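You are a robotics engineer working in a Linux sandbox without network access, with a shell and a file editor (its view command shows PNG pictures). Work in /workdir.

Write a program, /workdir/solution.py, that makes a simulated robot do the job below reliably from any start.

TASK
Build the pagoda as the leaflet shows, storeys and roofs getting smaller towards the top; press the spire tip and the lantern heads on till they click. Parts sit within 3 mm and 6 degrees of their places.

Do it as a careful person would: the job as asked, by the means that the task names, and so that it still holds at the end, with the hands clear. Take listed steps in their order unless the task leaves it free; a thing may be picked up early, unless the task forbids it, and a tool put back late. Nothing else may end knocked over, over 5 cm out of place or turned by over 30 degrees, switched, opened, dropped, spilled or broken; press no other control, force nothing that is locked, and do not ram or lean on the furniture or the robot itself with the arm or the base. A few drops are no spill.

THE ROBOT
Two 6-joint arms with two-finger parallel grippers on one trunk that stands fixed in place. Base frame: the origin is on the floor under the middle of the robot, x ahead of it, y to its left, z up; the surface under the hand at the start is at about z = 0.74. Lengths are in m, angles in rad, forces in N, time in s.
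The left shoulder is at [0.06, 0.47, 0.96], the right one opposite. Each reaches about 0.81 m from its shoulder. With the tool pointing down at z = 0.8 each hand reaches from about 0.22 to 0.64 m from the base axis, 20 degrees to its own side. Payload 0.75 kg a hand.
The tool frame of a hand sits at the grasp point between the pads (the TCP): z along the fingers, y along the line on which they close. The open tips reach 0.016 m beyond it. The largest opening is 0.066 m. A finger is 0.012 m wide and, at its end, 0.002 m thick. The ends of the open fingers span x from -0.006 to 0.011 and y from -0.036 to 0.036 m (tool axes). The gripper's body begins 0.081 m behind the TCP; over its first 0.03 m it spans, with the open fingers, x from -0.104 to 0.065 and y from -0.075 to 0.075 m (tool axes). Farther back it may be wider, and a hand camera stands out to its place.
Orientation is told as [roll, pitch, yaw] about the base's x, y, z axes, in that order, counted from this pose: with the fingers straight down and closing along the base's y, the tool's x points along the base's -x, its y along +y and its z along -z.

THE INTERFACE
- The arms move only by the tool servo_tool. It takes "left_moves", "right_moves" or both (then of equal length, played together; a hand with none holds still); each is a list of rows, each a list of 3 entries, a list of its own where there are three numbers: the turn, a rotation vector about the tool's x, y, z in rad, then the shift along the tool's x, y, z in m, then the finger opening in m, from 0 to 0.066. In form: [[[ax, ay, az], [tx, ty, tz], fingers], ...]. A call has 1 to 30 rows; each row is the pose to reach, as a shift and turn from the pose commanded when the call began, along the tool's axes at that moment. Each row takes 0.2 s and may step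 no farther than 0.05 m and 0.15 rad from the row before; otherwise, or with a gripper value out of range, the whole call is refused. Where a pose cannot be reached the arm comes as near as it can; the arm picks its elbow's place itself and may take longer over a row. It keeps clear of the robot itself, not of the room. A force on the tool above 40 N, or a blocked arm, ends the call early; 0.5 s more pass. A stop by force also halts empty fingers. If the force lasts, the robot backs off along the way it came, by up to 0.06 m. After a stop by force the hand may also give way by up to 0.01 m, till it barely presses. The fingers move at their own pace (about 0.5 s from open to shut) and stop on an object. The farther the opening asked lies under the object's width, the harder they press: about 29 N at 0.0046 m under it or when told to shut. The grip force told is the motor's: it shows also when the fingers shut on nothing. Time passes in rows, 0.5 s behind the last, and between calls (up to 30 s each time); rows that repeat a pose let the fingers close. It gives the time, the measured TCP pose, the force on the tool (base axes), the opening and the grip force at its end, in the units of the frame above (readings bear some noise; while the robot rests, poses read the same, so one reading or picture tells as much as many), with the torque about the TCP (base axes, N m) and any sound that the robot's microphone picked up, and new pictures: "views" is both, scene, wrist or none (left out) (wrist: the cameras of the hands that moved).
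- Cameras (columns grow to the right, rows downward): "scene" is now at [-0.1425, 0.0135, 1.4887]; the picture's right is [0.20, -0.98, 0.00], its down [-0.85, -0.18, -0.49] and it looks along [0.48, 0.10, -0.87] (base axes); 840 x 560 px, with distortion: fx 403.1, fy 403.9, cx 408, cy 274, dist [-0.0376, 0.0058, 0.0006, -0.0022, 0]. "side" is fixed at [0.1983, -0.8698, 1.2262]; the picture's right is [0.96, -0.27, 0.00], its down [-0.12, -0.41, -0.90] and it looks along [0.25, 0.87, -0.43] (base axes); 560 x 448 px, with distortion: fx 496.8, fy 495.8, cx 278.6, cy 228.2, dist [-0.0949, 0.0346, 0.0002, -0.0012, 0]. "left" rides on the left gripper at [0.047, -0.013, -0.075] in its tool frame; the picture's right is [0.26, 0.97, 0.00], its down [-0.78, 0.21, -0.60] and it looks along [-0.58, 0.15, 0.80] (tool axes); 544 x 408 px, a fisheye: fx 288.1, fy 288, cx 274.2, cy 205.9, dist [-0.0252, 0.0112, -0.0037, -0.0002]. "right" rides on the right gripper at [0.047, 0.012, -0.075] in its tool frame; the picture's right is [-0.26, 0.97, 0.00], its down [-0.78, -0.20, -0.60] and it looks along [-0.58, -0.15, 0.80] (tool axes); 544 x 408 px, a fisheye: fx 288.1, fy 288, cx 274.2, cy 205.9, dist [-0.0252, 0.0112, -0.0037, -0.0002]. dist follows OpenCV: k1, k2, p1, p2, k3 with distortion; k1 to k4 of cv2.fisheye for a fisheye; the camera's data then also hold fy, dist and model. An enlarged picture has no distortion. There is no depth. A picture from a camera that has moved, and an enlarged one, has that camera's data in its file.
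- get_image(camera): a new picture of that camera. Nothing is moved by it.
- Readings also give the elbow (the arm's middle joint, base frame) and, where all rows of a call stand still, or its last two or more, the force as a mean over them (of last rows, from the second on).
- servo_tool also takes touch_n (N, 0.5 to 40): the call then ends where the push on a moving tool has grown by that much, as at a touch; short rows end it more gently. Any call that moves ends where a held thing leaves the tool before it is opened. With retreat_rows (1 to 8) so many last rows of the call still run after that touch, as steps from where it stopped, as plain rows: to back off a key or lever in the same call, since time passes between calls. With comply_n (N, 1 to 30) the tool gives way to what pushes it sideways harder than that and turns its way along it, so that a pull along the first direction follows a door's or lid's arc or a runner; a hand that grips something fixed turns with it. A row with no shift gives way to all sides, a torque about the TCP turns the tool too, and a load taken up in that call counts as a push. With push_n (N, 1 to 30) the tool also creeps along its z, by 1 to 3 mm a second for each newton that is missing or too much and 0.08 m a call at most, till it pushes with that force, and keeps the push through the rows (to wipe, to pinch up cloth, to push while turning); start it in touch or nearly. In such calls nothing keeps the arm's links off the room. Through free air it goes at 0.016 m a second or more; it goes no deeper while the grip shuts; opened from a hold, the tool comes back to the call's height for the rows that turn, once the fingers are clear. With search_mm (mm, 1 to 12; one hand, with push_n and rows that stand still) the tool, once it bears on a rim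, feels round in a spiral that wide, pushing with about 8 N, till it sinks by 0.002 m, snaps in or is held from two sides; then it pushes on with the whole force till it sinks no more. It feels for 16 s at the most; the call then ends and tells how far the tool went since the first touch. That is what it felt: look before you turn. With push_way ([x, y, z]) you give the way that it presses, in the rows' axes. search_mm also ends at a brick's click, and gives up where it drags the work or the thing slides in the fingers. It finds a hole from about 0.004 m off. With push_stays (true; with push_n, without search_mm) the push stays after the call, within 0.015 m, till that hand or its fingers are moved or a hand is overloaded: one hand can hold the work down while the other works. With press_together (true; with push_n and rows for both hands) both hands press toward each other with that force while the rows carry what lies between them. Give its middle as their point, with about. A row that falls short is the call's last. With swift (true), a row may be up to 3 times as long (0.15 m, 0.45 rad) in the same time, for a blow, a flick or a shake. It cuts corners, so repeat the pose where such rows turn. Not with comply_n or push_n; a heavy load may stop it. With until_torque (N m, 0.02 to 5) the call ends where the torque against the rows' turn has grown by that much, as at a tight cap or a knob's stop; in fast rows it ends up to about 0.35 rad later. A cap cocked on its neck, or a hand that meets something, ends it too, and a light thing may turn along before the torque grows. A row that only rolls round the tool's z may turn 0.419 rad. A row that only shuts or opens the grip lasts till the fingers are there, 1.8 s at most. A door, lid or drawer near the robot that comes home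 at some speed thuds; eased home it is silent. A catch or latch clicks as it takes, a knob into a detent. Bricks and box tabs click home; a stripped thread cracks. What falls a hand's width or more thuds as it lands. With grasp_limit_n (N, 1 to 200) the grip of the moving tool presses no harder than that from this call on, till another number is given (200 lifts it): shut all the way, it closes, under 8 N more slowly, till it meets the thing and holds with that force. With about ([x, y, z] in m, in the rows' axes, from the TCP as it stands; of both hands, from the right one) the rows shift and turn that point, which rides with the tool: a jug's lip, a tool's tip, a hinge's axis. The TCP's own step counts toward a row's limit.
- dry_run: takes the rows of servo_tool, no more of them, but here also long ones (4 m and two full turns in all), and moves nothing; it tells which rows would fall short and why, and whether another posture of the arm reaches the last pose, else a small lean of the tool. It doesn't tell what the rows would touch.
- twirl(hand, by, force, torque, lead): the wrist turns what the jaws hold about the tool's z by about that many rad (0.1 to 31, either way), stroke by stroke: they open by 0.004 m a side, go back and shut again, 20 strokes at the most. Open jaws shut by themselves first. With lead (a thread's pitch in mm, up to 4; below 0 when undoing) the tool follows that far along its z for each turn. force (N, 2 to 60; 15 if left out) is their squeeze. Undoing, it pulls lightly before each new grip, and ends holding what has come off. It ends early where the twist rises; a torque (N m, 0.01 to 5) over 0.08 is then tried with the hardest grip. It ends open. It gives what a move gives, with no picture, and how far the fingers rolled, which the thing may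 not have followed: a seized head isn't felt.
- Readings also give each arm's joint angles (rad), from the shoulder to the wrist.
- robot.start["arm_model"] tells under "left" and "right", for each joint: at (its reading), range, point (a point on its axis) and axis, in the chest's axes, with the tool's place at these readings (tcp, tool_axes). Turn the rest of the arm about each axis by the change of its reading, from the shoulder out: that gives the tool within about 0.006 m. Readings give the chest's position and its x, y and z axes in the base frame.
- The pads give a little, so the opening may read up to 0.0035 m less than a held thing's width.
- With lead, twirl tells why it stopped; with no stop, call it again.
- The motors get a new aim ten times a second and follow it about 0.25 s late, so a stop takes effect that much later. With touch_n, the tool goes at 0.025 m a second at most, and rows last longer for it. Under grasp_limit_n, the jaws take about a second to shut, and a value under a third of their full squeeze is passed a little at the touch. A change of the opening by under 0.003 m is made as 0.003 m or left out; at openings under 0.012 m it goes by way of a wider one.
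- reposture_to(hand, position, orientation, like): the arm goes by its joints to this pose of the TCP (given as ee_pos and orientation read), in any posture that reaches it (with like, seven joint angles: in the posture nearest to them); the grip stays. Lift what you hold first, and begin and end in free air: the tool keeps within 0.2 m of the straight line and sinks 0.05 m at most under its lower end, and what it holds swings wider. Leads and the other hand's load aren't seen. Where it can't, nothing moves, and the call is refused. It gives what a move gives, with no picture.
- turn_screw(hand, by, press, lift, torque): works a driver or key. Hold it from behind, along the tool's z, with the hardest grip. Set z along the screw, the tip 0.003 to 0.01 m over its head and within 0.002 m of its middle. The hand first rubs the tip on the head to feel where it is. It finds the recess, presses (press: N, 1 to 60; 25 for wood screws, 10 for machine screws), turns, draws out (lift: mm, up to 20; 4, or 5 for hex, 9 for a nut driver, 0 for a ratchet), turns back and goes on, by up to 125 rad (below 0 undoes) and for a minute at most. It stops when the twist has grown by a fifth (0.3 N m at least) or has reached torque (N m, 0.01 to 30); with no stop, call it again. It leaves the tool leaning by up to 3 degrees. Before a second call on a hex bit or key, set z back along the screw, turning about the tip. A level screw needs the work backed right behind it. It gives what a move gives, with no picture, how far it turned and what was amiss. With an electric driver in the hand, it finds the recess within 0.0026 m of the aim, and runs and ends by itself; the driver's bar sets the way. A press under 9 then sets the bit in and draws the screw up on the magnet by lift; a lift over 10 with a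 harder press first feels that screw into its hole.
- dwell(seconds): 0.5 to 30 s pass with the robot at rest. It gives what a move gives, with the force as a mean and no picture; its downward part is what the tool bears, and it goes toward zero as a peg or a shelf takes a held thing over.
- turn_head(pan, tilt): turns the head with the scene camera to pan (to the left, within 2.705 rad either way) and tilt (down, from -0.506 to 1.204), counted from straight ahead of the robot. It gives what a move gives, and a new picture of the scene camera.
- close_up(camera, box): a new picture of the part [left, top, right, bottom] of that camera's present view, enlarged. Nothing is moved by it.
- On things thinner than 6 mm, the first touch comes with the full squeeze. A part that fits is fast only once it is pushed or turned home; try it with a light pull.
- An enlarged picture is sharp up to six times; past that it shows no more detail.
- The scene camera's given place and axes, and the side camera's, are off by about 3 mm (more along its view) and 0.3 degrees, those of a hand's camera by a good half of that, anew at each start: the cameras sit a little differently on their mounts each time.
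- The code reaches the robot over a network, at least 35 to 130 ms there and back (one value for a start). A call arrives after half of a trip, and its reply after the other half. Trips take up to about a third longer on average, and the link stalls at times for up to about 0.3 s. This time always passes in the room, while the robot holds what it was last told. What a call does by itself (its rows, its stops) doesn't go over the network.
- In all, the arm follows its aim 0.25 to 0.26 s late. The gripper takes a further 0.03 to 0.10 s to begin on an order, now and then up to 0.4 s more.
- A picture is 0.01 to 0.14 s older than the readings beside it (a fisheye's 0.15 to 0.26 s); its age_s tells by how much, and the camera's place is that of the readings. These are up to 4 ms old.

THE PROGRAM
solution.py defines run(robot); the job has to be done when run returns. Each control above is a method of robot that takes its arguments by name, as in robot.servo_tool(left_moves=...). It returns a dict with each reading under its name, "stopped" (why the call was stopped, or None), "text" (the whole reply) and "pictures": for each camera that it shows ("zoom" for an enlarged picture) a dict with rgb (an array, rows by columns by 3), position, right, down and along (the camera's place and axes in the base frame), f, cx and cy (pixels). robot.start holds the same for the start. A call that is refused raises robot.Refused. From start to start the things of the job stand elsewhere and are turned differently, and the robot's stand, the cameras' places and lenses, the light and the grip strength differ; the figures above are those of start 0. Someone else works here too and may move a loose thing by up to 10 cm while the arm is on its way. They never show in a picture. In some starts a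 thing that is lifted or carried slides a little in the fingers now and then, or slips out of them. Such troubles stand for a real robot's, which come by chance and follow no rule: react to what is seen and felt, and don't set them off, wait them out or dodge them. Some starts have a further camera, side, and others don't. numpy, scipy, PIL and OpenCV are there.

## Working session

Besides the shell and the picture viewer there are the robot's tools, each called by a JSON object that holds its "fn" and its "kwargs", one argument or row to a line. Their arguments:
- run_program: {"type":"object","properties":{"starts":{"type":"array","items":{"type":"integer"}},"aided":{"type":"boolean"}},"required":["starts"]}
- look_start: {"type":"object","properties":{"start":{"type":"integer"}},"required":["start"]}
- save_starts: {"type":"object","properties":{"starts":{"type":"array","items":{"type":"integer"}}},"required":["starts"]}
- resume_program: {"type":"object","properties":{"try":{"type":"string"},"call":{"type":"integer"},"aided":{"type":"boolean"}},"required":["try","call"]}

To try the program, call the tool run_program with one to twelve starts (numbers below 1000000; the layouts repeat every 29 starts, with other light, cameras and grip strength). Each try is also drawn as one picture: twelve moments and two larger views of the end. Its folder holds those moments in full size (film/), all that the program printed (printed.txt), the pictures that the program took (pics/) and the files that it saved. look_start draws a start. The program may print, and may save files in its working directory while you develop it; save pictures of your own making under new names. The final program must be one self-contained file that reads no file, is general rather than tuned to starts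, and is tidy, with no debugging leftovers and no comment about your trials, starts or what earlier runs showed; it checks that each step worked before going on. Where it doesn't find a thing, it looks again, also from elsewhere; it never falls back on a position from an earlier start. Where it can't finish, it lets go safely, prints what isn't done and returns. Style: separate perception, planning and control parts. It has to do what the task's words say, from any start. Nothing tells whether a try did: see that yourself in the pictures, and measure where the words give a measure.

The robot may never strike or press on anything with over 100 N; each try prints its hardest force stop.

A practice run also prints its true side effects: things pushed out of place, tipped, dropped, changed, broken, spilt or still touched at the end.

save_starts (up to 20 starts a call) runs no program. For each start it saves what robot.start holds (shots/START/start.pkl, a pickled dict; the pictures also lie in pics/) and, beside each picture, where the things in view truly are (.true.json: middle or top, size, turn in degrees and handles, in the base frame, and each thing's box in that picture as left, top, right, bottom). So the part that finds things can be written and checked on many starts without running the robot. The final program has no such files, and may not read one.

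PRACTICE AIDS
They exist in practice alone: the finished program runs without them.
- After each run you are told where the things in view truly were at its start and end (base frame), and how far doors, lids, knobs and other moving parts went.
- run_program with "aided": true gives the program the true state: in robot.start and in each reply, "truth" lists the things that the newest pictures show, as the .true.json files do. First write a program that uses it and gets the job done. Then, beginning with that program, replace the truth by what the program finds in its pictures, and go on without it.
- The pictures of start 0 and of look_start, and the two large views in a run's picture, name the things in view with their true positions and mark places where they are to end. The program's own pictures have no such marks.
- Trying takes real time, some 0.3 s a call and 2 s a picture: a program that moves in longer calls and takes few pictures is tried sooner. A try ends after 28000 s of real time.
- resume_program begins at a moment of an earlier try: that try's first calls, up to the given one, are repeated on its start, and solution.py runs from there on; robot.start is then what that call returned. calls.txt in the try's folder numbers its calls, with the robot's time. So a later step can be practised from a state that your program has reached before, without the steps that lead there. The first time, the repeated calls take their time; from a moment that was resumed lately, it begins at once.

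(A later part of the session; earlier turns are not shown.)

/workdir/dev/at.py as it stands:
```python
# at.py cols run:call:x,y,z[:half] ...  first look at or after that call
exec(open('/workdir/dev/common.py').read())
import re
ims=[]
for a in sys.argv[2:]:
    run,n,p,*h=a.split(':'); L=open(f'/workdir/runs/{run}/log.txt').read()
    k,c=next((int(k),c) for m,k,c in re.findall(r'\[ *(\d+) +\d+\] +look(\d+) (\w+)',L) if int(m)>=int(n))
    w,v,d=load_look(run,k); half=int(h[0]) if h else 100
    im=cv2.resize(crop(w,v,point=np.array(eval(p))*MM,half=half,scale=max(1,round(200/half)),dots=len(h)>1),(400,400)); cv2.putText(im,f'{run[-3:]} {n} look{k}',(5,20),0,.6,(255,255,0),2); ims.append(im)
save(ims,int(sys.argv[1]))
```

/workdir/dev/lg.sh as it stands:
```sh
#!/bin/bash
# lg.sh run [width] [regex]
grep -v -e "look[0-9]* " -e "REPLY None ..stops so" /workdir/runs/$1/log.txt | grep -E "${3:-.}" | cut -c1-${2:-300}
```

{"fn": "run_program", "kwargs": {
  "starts": [233,237,240,243,248,252,259]
}}

```text
start 233: the program ran to its end; ended at 1699 s after 478 calls; force stops 0; side effects: none; picture: runs/044_start233/film.png
truly, at the start (base frame, m): pagoda base middle [0.421, 0.079, 0.76], turned 98.0 degrees; stone stairs middle [0.286, -0.109, 0.761], turned -36.0 degrees; first storey middle [0.599, -0.284, 0.752], turned -102.0 degrees; first roof middle [0.507, 0.262, 0.762], turned -90.0 degrees; second storey middle [0.425, -0.1, 0.758], turned -90.0 degrees; second roof middle [0.368, 0.258, 0.762], turned -90.0 degrees; third storey middle [0.536, -0.363, 0.752], turned 178.0 degrees; third roof middle [0.518, 0.397, 0.762], turned -3.0 degrees; fourth storey middle [0.635, -0.183, 0.752], turned 26.0 degrees; fourth roof middle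 [0.293, 0.408, 0.762], turned -90.0 degrees; fifth storey middle [0.5, -0.185, 0.758], turned -90.0 degrees; fifth roof middle [0.403, 0.408, 0.765], turned -90.0 degrees; spire middle [0.425, -0.275, 0.777], turned -90.0 degrees; spire ring middle [0.35, -0.1, 0.752], turned -90.0 degrees; spire ring middle [0.361, -0.146, 0.752], turned -141.0 degrees; spire ring middle [0.491, -0.289, 0.752], turned -3.0 degrees
truly, at the end (base frame, m): pagoda base middle [0.421, 0.079, 0.76], turned 98.0 degrees; stone stairs middle [0.365, -0.021, 0.757], turned -68.0 degrees; first storey middle [0.599, -0.284, 0.752], turned -102.0 degrees; first roof middle [0.507, 0.262, 0.762], turned -90.0 degrees; second storey middle [0.425, -0.101, 0.758], turned -90.0 degrees; second roof middle [0.368, 0.258, 0.762], turned -90.0 degrees; third storey middle [0.536, -0.363, 0.752], turned 178.0 degrees; third roof middle [0.518, 0.397, 0.762], turned -3.0 degrees; fourth storey middle [0.635, -0.183, 0.752], turned 26.0 degrees; fourth roof middle [0.293, 0.408, 0.762], turned -90.0 degrees; fifth storey middle [0.5, -0.185, 0.758], turned -90.0 degrees; fifth roof middle [0.403, 0.408, 0.765], turned -90.0 degrees; spire middle [0.425, -0.275, 0.777], turned -90.0 degrees; spire ring middle [0.35, -0.1, 0.752], turned -90.0 degrees; spire ring middle [0.361, -0.146, 0.752], turned -141.0 degrees; spire ring middle [0.491, -0.289, 0.752], turned -3.0 degrees
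Trouble: injected drop.
Trouble: the stairs isn't as it was.
Trouble: the stairs isn't as it was.
Trouble: the stairs isn't as it was.
Trouble: the stairs isn't as it was.
Trouble: the stairs isn't as it was.
Trouble: the head 2 leans.
Not done: stairs, storey 1, roof 1, storey 2, roof 2, storey 3, roof 3, storey 4, roof 4, storey 5, roof 5.
calls 478 looks 100 real 4648s cpu 2049s

start 237: the program ran to its end; ended at 2390 s after 1150 calls; force stops 0; side effects: none; picture: runs/044_start237/film.png
truly, at the start (base frame, m): pagoda base middle [0.454, 0.11, 0.76], turned -92.0 degrees; stone stairs middle [0.453, -0.306, 0.755], turned -25.0 degrees; first storey middle [0.55, -0.22, 0.758], turned -90.0 degrees; first roof middle [0.557, 0.312, 0.762], turned -90.0 degrees; second storey middle [0.411, -0.045, 0.758], turned 114.0 degrees; second roof middle [0.393, 0.305, 0.762], turned -28.0 degrees; third storey middle [0.475, -0.135, 0.758], turned -90.0 degrees; third roof middle [0.567, 0.458, 0.762], turned -90.0 degrees; fourth storey middle [0.556, -0.067, 0.758], turned 129.0 degrees; fourth roof middle [0.343, 0.458, 0.762], turned -90.0 degrees; fifth storey middle [0.692, -0.192, 0.752], turned 69.0 degrees; fifth roof middle [0.453, 0.458, 0.765], turned -90.0 degrees; spire middle [0.475, -0.225, 0.777], turned -90.0 degrees; spire ring middle [0.333, -0.057, 0.752], turned -113.0 degrees; spire ring middle [0.277, -0.309, 0.746], turned -133.0 degrees; spire ring middle [0.398, -0.285, 0.746], turned -88.0 degrees
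truly, at the end (base frame, m): pagoda base middle [0.454, 0.11, 0.76], turned -92.0 degrees; stone stairs middle [0.424, 0.111, 0.761], turned -92.0 degrees; first storey middle [0.48, 0.11, 0.784], turned -92.0 degrees; first roof middle [0.48, 0.11, 0.804], turned 88.0 degrees; second storey middle [0.48, 0.109, 0.821], turned 178.0 degrees; second roof middle [0.48, 0.109, 0.842], turned -92.0 degrees; third storey middle [0.48, 0.109, 0.859], turned -92.0 degrees; third roof middle [0.48, 0.109, 0.879], turned -92.0 degrees; fourth storey middle [0.479, 0.109, 0.896], turned 87.0 degrees; fourth roof middle [0.479, 0.109, 0.916], turned -4.0 degrees; fifth storey middle [0.48, 0.109, 0.934], turned -4.0 degrees; fifth roof middle [0.48, 0.109, 0.956], turned -94.0 degrees; spire middle [0.475, -0.225, 0.777], turned -90.0 degrees; spire ring middle [0.333, -0.057, 0.752], turned -113.0 degrees; spire ring middle [0.277, -0.309, 0.746], turned -133.0 degrees; spire ring middle [0.398, -0.285, 0.746], turned -88.0 degrees
Trouble: injected drop.
Trouble: the head 1 leans.
Trouble: injected drop.
Trouble: injected drop.
Trouble: injected drop.
Trouble: the storey 3 isn't as it was.
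Trouble: injected drop.
Trouble: injected drop.
The pagoda is built.
calls 1150 looks 193 real 4022s cpu 811s

start 240: the program ran to its end; ended at 1238 s after 721 calls; force stops 0; side effects: none; picture: runs/044_start240/film.png
truly, at the start (base frame, m): pagoda base middle [0.38, 0.265, 0.76], turned -85.0 degrees; stone stairs middle [0.301, 0.067, 0.761], turned -27.0 degrees; first storey middle [0.609, -0.07, 0.752], turned 147.0 degrees; first roof middle [0.519, 0.468, 0.762], turned -85.0 degrees; second storey middle [0.392, -0.158, 0.752], turned -140.0 degrees; second roof middle [0.38, 0.452, 0.762], turned -85.0 degrees; third storey middle [0.435, 0.017, 0.758], turned 13.0 degrees; third roof middle [0.516, 0.615, 0.762], turned -85.0 degrees; fourth storey middle [0.5, 0.1, 0.758], turned -90.0 degrees; fourth roof middle [0.293, 0.595, 0.762], turned -85.0 degrees; fifth storey middle [0.516, 0.03, 0.758], turned -85.0 degrees; fifth roof middle [0.402, 0.605, 0.765], turned -85.0 degrees; spire middle [0.425, -0.075, 0.777], turned -90.0 degrees; spire ring middle [0.383, 0.114, 0.752], turned 72.0 degrees; spire ring middle [0.35, 0.045, 0.752], turned -90.0 degrees; spire ring middle [0.279, -0.059, 0.752], turned -151.0 degrees
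truly, at the end (base frame, m): pagoda base middle [0.38, 0.265, 0.76], turned -85.0 degrees; stone stairs middle [0.349, 0.263, 0.761], turned -85.0 degrees; first storey middle [0.404, 0.267, 0.784], turned -175.0 degrees; first roof middle [0.404, 0.268, 0.804], turned -175.0 degrees; second storey middle [0.404, 0.267, 0.821], turned 95.0 degrees; second roof middle [0.404, 0.267, 0.842], turned -85.0 degrees; third storey middle [0.404, 0.267, 0.859], turned -175.0 degrees; third roof middle [0.404, 0.267, 0.879], turned -85.0 degrees; fourth storey middle [0.404, 0.268, 0.896], turned 95.0 degrees; fourth roof middle [0.405, 0.267, 0.916], turned -85.0 degrees; fifth storey middle [0.405, 0.267, 0.934], turned 95.0 degrees; fifth roof middle [0.405, 0.267, 0.956], turned -175.0 degrees; spire middle [0.425, -0.075, 0.777], turned -90.0 degrees; spire ring middle [0.385, 0.111, 0.752], turned 72.0 degrees; spire ring middle [0.35, 0.045, 0.752], turned -90.0 degrees; spire ring middle [0.279, -0.059, 0.752], turned -151.0 degrees
Trouble: injected drop.
Trouble: injected drop.
Trouble: injected drop.
The pagoda is built.
calls 721 looks 125 real 2315s cpu 353s

start 243: the program ran to its end; ended at 2148 s after 970 calls; force stops 0; side effects: none; picture: runs/044_start243/film.png
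truly, at the start (base frame, m): pagoda base middle [0.413, 0.086, 0.76], turned 79.0 degrees; stone stairs middle [0.356, -0.114, 0.761], turned -7.0 degrees; first storey middle [0.55, -0.27, 0.758], turned -90.0 degrees; first roof middle [0.568, 0.28, 0.762], turned -89.0 degrees; second storey middle [0.475, -0.1, 0.758], turned -90.0 degrees; second roof middle [0.429, 0.273, 0.762], turned -89.0 degrees; third storey middle [0.475, -0.185, 0.758], turned -90.0 degrees; third roof middle [0.599, 0.421, 0.762], turned 17.0 degrees; fourth storey middle [0.676, -0.213, 0.752], turned 69.0 degrees; fourth roof middle [0.358, 0.435, 0.762], turned 160.0 degrees; fifth storey middle [0.551, -0.138, 0.758], turned -89.0 degrees; fifth roof middle [0.461, 0.424, 0.765], turned -89.0 degrees; spire middle [0.475, -0.275, 0.777], turned -90.0 degrees; spire ring middle [0.4, -0.1, 0.752], turned -90.0 degrees; spire ring middle [0.384, -0.162, 0.752], turned 166.0 degrees; spire ring middle [0.487, -0.346, 0.746], turned 122.0 degrees
truly, at the end (base frame, m): pagoda base middle [0.413, 0.086, 0.76], turned 79.0 degrees; stone stairs middle [0.378, -0.096, 0.765], turned 161.0 degrees; first storey middle [0.388, 0.091, 0.784], turned -101.0 degrees; first roof middle [0.389, 0.091, 0.804], turned 169.0 degrees; second storey middle [0.388, 0.092, 0.821], turned -11.0 degrees; second roof middle [0.388, 0.092, 0.842], turned 169.0 degrees; third storey middle [0.388, 0.092, 0.859], turned -11.0 degrees; third roof middle [0.389, 0.091, 0.879], turned -11.0 degrees; fourth storey middle [0.389, 0.091, 0.896], turned 169.0 degrees; fourth roof middle [0.389, 0.091, 0.916], turned 79.0 degrees; fifth storey middle [0.389, 0.091, 0.934], turned -101.0 degrees; fifth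 roof middle [0.388, 0.091, 0.956], turned -101.0 degrees; spire middle [0.475, -0.275, 0.777], turned -90.0 degrees; spire ring middle [0.401, -0.101, 0.752], turned -89.0 degrees; spire ring middle [0.384, -0.162, 0.752], turned 166.0 degrees; spire ring middle [0.487, -0.346, 0.746], turned 122.0 degrees
Trouble: injected drop.
Trouble: the stairs isn't as it was.
Trouble: the stairs isn't as it was.
Trouble: the fingers didn't close on the stairs.
Trouble: injected drop.
Trouble: injected drop.
Trouble: injected drop.
Trouble: injected drop.
Trouble: injected drop.
Not done: stairs.
calls 970 looks 157 real 4989s cpu 1782s

start 248: the program ran to its end; ended at 2062 s after 1129 calls; force stops 0; side effects: none; picture: runs/044_start248/film.png
truly, at the start (base frame, m): pagoda base middle [0.515, 0.087, 0.76], turned -91.0 degrees; stone stairs middle [0.385, -0.092, 0.761], turned -93.0 degrees; first storey middle [0.597, -0.272, 0.758], turned -93.0 degrees; first roof middle [0.602, 0.26, 0.762], turned -90.0 degrees; second storey middle [0.53, -0.099, 0.758], turned -93.0 degrees; second roof middle [0.421, 0.27, 0.762], turned 72.0 degrees; third storey middle [0.526, -0.184, 0.758], turned -93.0 degrees; third roof middle [0.612, 0.406, 0.762], turned -90.0 degrees; fourth storey middle [0.605, -0.102, 0.758], turned -93.0 degrees; fourth roof middle [0.369, 0.442, 0.762], turned 76.0 degrees; fifth storey middle [0.588, -0.183, 0.758], turned -95.0 degrees; fifth roof middle [0.498, 0.406, 0.765], turned -90.0 degrees; spire middle [0.522, -0.274, 0.777], turned -93.0 degrees; spire ring middle [0.357, -0.219, 0.752], turned 86.0 degrees; spire ring middle [0.443, -0.133, 0.752], turned 32.0 degrees; spire ring middle [0.45, -0.205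, 0.752], turned -93.0 degrees
truly, at the end (base frame, m): pagoda base middle [0.515, 0.087, 0.76], turned -91.0 degrees; stone stairs middle [0.484, 0.088, 0.761], turned -91.0 degrees; first storey middle [0.54, 0.087, 0.784], turned 179.0 degrees; first roof middle [0.54, 0.086, 0.804], turned -91.0 degrees; second storey middle [0.54, 0.086, 0.821], turned -91.0 degrees; second roof middle [0.54, 0.086, 0.842], turned 178.0 degrees; third storey middle [0.54, 0.086, 0.859], turned -92.0 degrees; third roof middle [0.54, 0.087, 0.879], turned 179.0 degrees; fourth storey middle [0.54, 0.087, 0.896], turned -91.0 degrees; fourth roof middle [0.539, 0.087, 0.916], turned -91.0 degrees; fifth storey middle [0.539, 0.087, 0.934], turned 179.0 degrees; fifth roof middle [0.539, 0.086, 0.956], turned 179.0 degrees; spire middle [0.522, -0.274, 0.777], turned -93.0 degrees; spire ring middle [0.357, -0.219, 0.752], turned 86.0 degrees; spire ring middle [0.443, -0.133, 0.752], turned 32.0 degrees; spire ring middle [0.45, -0.205, 0.752], turned -93.0 degrees
Trouble: injected drop.
Trouble: the fingers didn't close on the stairs.
Trouble: the stairs isn't as it was.
Trouble: injected drop.
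Trouble: injected drop.
Trouble: injected drop.
Trouble: injected drop.
The pagoda is built.
calls 1129 looks 185 real 3319s cpu 464s

start 252: the program ran to its end; ended at 1219 s after 496 calls; force stops 0; side effects: none; picture: runs/044_start252/film.png
truly, at the start (base frame, m): pagoda base middle [0.473, 0.06, 0.76], turned -175.0 degrees; stone stairs middle [0.395, -0.093, 0.761], turned 120.0 degrees; first storey middle [0.718, -0.211, 0.752], turned -140.0 degrees; first roof middle [0.565, 0.252, 0.762], turned -90.0 degrees; second storey middle [0.453, -0.092, 0.758], turned -176.0 degrees; second roof middle [0.426, 0.248, 0.762], turned -90.0 degrees; third storey middle [0.475, -0.185, 0.758], turned -90.0 degrees; third roof middle [0.597, 0.41, 0.762], turned -12.0 degrees; fourth storey middle [0.55, -0.1, 0.758], turned -90.0 degrees; fourth roof middle [0.351, 0.398, 0.762], turned -90.0 degrees; fifth storey middle [0.574, -0.253, 0.758], turned 3.0 degrees; fifth roof middle [0.461, 0.398, 0.765], turned -90.0 degrees; spire middle [0.475, -0.275, 0.777], turned -90.0 degrees; spire ring middle [0.3, -0.281, 0.752], turned 16.0 degrees; spire ring middle [0.365, -0.169, 0.752], turned -135.0 degrees; spire ring middle [0.471, -0.353, 0.746], turned -129.0 degrees
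truly, at the end (base frame, m): pagoda base middle [0.473, 0.06, 0.76], turned -175.0 degrees; stone stairs middle [0.47, 0.09, 0.761], turned -175.0 degrees; first storey middle [0.608, -0.012, 0.752], turned -95.0 degrees; first roof middle [0.565, 0.252, 0.762], turned -90.0 degrees; second storey middle [0.453, -0.092, 0.758], turned -176.0 degrees; second roof middle [0.426, 0.248, 0.762], turned -90.0 degrees; third storey middle [0.475, -0.185, 0.758], turned -90.0 degrees; third roof middle [0.597, 0.41, 0.762], turned -12.0 degrees; fourth storey middle [0.55, -0.1, 0.758], turned -90.0 degrees; fourth roof middle [0.351, 0.398, 0.762], turned -90.0 degrees; fifth storey middle [0.574, -0.253, 0.758], turned 3.0 degrees; fifth roof middle [0.461, 0.398, 0.765], turned -90.0 degrees; spire middle [0.475, -0.275, 0.777], turned -90.0 degrees; spire ring middle [0.3, -0.281, 0.752], turned 16.0 degrees; spire ring middle [0.365, -0.169, 0.752], turned -135.0 degrees; spire ring middle [0.471, -0.353, 0.746], turned -129.0 degrees
Trouble: injected drop.
Trouble: injected drop.
Not done: storey 1, roof 1, storey 2, roof 2, storey 3, roof 3, storey 4, roof 4, storey 5, roof 5.
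calls 496 looks 91 real 2650s cpu 647s

start 259: the program ran to its end; ended at 1495 s after 884 calls; force stops 0; side effects: none; picture: runs/044_start259/film.png
truly, at the start (base frame, m): pagoda base middle [0.424, 0.065, 0.76], turned -95.0 degrees; stone stairs middle [0.355, -0.14, 0.761], turned -1.0 degrees; first storey middle [0.715, -0.231, 0.752], turned 58.0 degrees; first roof middle [0.56, 0.25, 0.762], turned -92.0 degrees; second storey middle [0.475, -0.1, 0.758], turned -90.0 degrees; second roof middle [0.421, 0.251, 0.762], turned -92.0 degrees; third storey middle [0.483, -0.355, 0.752], turned -17.0 degrees; third roof middle [0.66, 0.409, 0.757], turned -155.0 degrees; fourth storey middle [0.55, -0.1, 0.758], turned -90.0 degrees; fourth roof middle [0.334, 0.442, 0.762], turned 169.0 degrees; fifth storey middle [0.545, -0.172, 0.758], turned 23.0 degrees; fifth roof middle [0.517, 0.484, 0.759], turned 177.0 degrees; spire middle [0.475, -0.275, 0.777], turned -90.0 degrees; spire ring middle [0.304, -0.356, 0.746], turned -123.0 degrees; spire ring middle [0.4, -0.155, 0.752], turned -90.0 degrees; spire ring middle [0.445, -0.292, 0.752], turned -3.0 degrees
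truly, at the end (base frame, m): pagoda base middle [0.424, 0.065, 0.76], turned -95.0 degrees; stone stairs middle [0.393, 0.067, 0.761], turned -96.0 degrees; first storey middle [0.449, 0.062, 0.784], turned 85.0 degrees; first roof middle [0.448, 0.062, 0.804], turned 175.0 degrees; second storey middle [0.448, 0.062, 0.821], turned -5.0 degrees; second roof middle [0.448, 0.062, 0.842], turned -5.0 degrees; third storey middle [0.448, 0.062, 0.859], turned -95.0 degrees; third roof middle [0.448, 0.062, 0.879], turned 85.0 degrees; fourth storey middle [0.448, 0.062, 0.896], turned -5.0 degrees; fourth roof middle [0.448, 0.062, 0.916], turned -95.0 degrees; fifth storey middle [0.448, 0.062, 0.934], turned -5.0 degrees; fifth roof middle [0.448, 0.062, 0.956], turned 85.0 degrees; spire middle [0.475, -0.275, 0.777], turned -90.0 degrees; spire ring middle [0.304, -0.356, 0.746], turned -123.0 degrees; spire ring middle [0.4, -0.155, 0.752], turned -90.0 degrees; spire ring middle [0.445, -0.292, 0.752], turned -3.0 degrees
Trouble: injected drop.
Trouble: injected drop.
Trouble: injected drop.
The pagoda is built.
calls 884 looks 148 real 2698s cpu 394s
```

```bash
cd /workdir; f(){ dev/lg.sh 044_start$1 100 'PRINT|INJECT|PICK|PUT_DOWN|SEARCH|ENTER' | sed -E 's/ q\[.*//; s/ +/ /g; s/truth err None//' | grep -E "$2"; }; echo 233; f 233 'stairs|storey 1'; echo 243; f 243 stairs; echo 252; f 252 'storey 1' | head -12
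```

```text
233
[ 12 138] PICK stairs left [ 289. -104. 776.] lean30 o43
[ 29 192] INJECT drop stairs [408 17 854]
[ 40 506] ENTER stairs scene [363 -25 756] tilt 142 0.87
[ 40 852] SEARCH stairs
[ 43 1101] ENTER stairs right [351 79 791] tilt 108 0.73
[ 43 1114] SEARCH stairs
[ 45 1164] ENTER stairs right [522 -73 761] tilt 0 0.62
[ 45 1181] PICK stairs right [516. -72. 778.] lean15 o56
[ 48 1214] ENTER stairs right [533 -76 764] tilt 97 0.67
[ 48 1214] PRINT Trouble: the stairs isn't as it was.
[ 59 1405] ENTER stairs scene [364 -23 756] tilt 142 0.90
[ 59 1578] SEARCH stairs
[ 62 1630] ENTER stairs right [523 -72 761] tilt 0 0.63
[ 62 1644] PICK stairs right [523. -72. 780.] lean15 o56
[ 64 1673] ENTER stairs right [520 -76 767] tilt 140 0.66
[ 64 1673] PRINT Trouble: the stairs isn't as it was.
[ 75 1819] SEARCH stairs
[ 79 2094] ENTER stairs right [369 67 793] tilt 132 0.71
[ 82 2164] PICK stairs left [369. 77. 805.] lean43 o56
[ 85 2178] ENTER stairs left [372 64 788] tilt 145 0.63
[ 85 2178] PRINT Trouble: the stairs isn't as it was.
[ 95 2388] SEARCH stairs
[ 98 2457] ENTER stairs right [523 -71 761] tilt 0 0.63
[ 98 2482] PICK stairs right [517. -71. 778.] lean15 o56
[ 100 2525] ENTER stairs right [532 -75 764] tilt 167 0.66
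[ 100 2525] PRINT Trouble: the stairs isn't as it was.
[ 111 2699] SEARCH stairs
[ 115 2878] ENTER stairs right [369 67 793] tilt 133 0.72
[ 118 2935] PICK stairs left [370. 72. 810.] lean43 o56
[ 121 2955] ENTER stairs left [368 87 794] tilt 36 0.64
[ 121 2955] PRINT Trouble: the stairs isn't as it was.
[ 385 3694] ENTER stairs scene [404 102 791] tilt 92 0.70
[ 415 3766] SEARCH storey 1
[ 420 3799] ENTER storey 1 right [597 -286 752] tilt 0 0.92
[ 420 3799] SEARCH storey 1
[ 422 3829] ENTER storey 1 right [597 -286 752] tilt 0 0.95
[ 422 3831] SEARCH storey 1
[ 424 3864] ENTER storey 1 right [597 -286 752] tilt 0 0.94
[ 424 3866] SEARCH storey 1
[ 426 3901] ENTER storey 1 right [597 -286 752] tilt 0 0.93
[ 426 3903] SEARCH storey 1
[ 442 4188] ENTER storey 1 right [551 -317 780] tilt 102 0.54
[ 442 4189] SEARCH storey 1
[ 450 4323] ENTER storey 1 right [574 -273 776] tilt 129 0.63
[ 450 4324] ENTER storey 1 right [597 -285 752] tilt 0 0.92
[ 450 4324] SEARCH storey 1
[ 458 4452] ENTER storey 1 right [571 -272 771] tilt 27 0.58
[ 458 4454] ENTER storey 1 right [588 -279 763] tilt 5 0.76
[ 458 4454] SEARCH storey 1
[ 466 4589] ENTER storey 1 right [570 -272 772] tilt 27 0.58
[ 466 4590] SEARCH storey 1
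[ 468 4624] ENTER storey 1 right [597 -285 752] tilt 0 0.95
[ 478 4648] PRINT Not done: stairs, storey 1, roof 1, storey 2, roof 2, storey 3, roof 3, storey 4,
243
[ 12 155] PICK stairs left [ 354. -106. 776.] lean30 o43
[ 30 208] INJECT drop stairs [421 -31 832]
[ 42 661] ENTER stairs scene [376 -99 765] tilt 90 0.86
[ 42 663] SEARCH stairs
[ 45 1005] ENTER stairs right [397 36 792] tilt 79 0.70
[ 45 1021] SEARCH stairs
[ 50 1218] ENTER stairs left [299 -67 756] tilt 157 0.66
[ 52 1284] PICK stairs right [299. -69. 765.] lean22 o56
[ 55 1314] ENTER stairs right [300 -88 767] tilt 25 0.64
[ 55 1314] PRINT Trouble: the stairs isn't as it was.
[ 65 1497] ENTER stairs scene [376 -99 765] tilt 90 0.86
[ 65 1504] SEARCH stairs
[ 68 1670] ENTER stairs right [401 62 794] tilt 82 0.55
[ 68 1678] SEARCH stairs
[ 73 1910] ENTER stairs left [300 -67 756] tilt 157 0.65
[ 75 2003] PICK stairs right [300. -76. 762.] lean22 o56
[ 78 2029] ENTER stairs right [305 -70 766] tilt 61 0.60
[ 78 2029] PRINT Trouble: the stairs isn't as it was.
[ 88 2177] ENTER stairs scene [298 216 758] tilt 90 0.56
[ 88 2212] PICK stairs left [299. 216. 770.] lean0 o56
[ 91 2251] ENTER stairs left [303 223 769] tilt 161 0.68
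[ 91 2317] PICK stairs left [306. 223. 778.] lean26 o56
[ 107 2375] PRINT Trouble: the fingers didn't close on the stairs.
[ 118 2559] ENTER stairs scene [302 441 756] tilt 157 0.48
[ 118 2574] ENTER stairs scene [293 440 763] tilt 110 0.72
[ 118 2618] PICK stairs left [296. 438. 780.] lean21 o49
[ 120 2649] ENTER stairs left [293 444 764] tilt 121 0.69
[ 120 2649] SEARCH stairs
[ 122 2814] ENTER stairs left [307 464 766] tilt 82 0.72
[ 532 3995] ENTER stairs scene [611 223 764] tilt 74 0.67
[ 970 4989] PRINT Not done: stairs.
252
[ 429 1673] PICK storey 1 right [ 713. -216. 762.] lean45 o66
[ 447 1705] INJECT drop storey 1 [610 -25 1032]
[ 459 1729] ENTER storey 1 scene [606 -14 752] tilt 0 0.95
[ 459 1738] SEARCH storey 1
[ 463 1788] ENTER storey 1 left [607 -13 752] tilt 0 0.90
[ 463 1795] SEARCH storey 1
[ 465 1840] ENTER storey 1 left [607 -13 752] tilt 0 0.90
[ 465 1851] SEARCH storey 1
[ 467 1927] ENTER storey 1 left [607 -13 752] tilt 0 0.90
[ 467 1947] SEARCH storey 1
[ 469 2002] ENTER storey 1 left [607 -13 752] tilt 0 0.90
[ 469 2020] SEARCH storey 1
```

```bash
cd /workdir; OMP_NUM_THREADS=1 python dev/at.py 3 044_start233:38:365,-21,757:170 044_start243:40:378,-96,765:170 044_start252:457:608,-12,752:260; grep -h "SURVEY" runs/044_start2{33,43,37,40,48,59}/log.txt | awk '{print $NF}' | tr '\n' ' '
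```

```text
33s 100s 90s 89s 99s 96s 94s 92s 2s 34s 132s 90s 89s 105s 66s 91s 65s 61s 29s 2s 18s 2s 3s 2s 2s 32s 4s 2s 35s 100s 5s 3s 30s 4s 21s 21s 24s 2s 2s 32s 4s 2s 34s 103s 35s 35s 2s 36s 34s 2s 96s 6s 37s 2s 3s 6s 2s 34s 106s 1s 4s 2s 37s 3s 2s 
```

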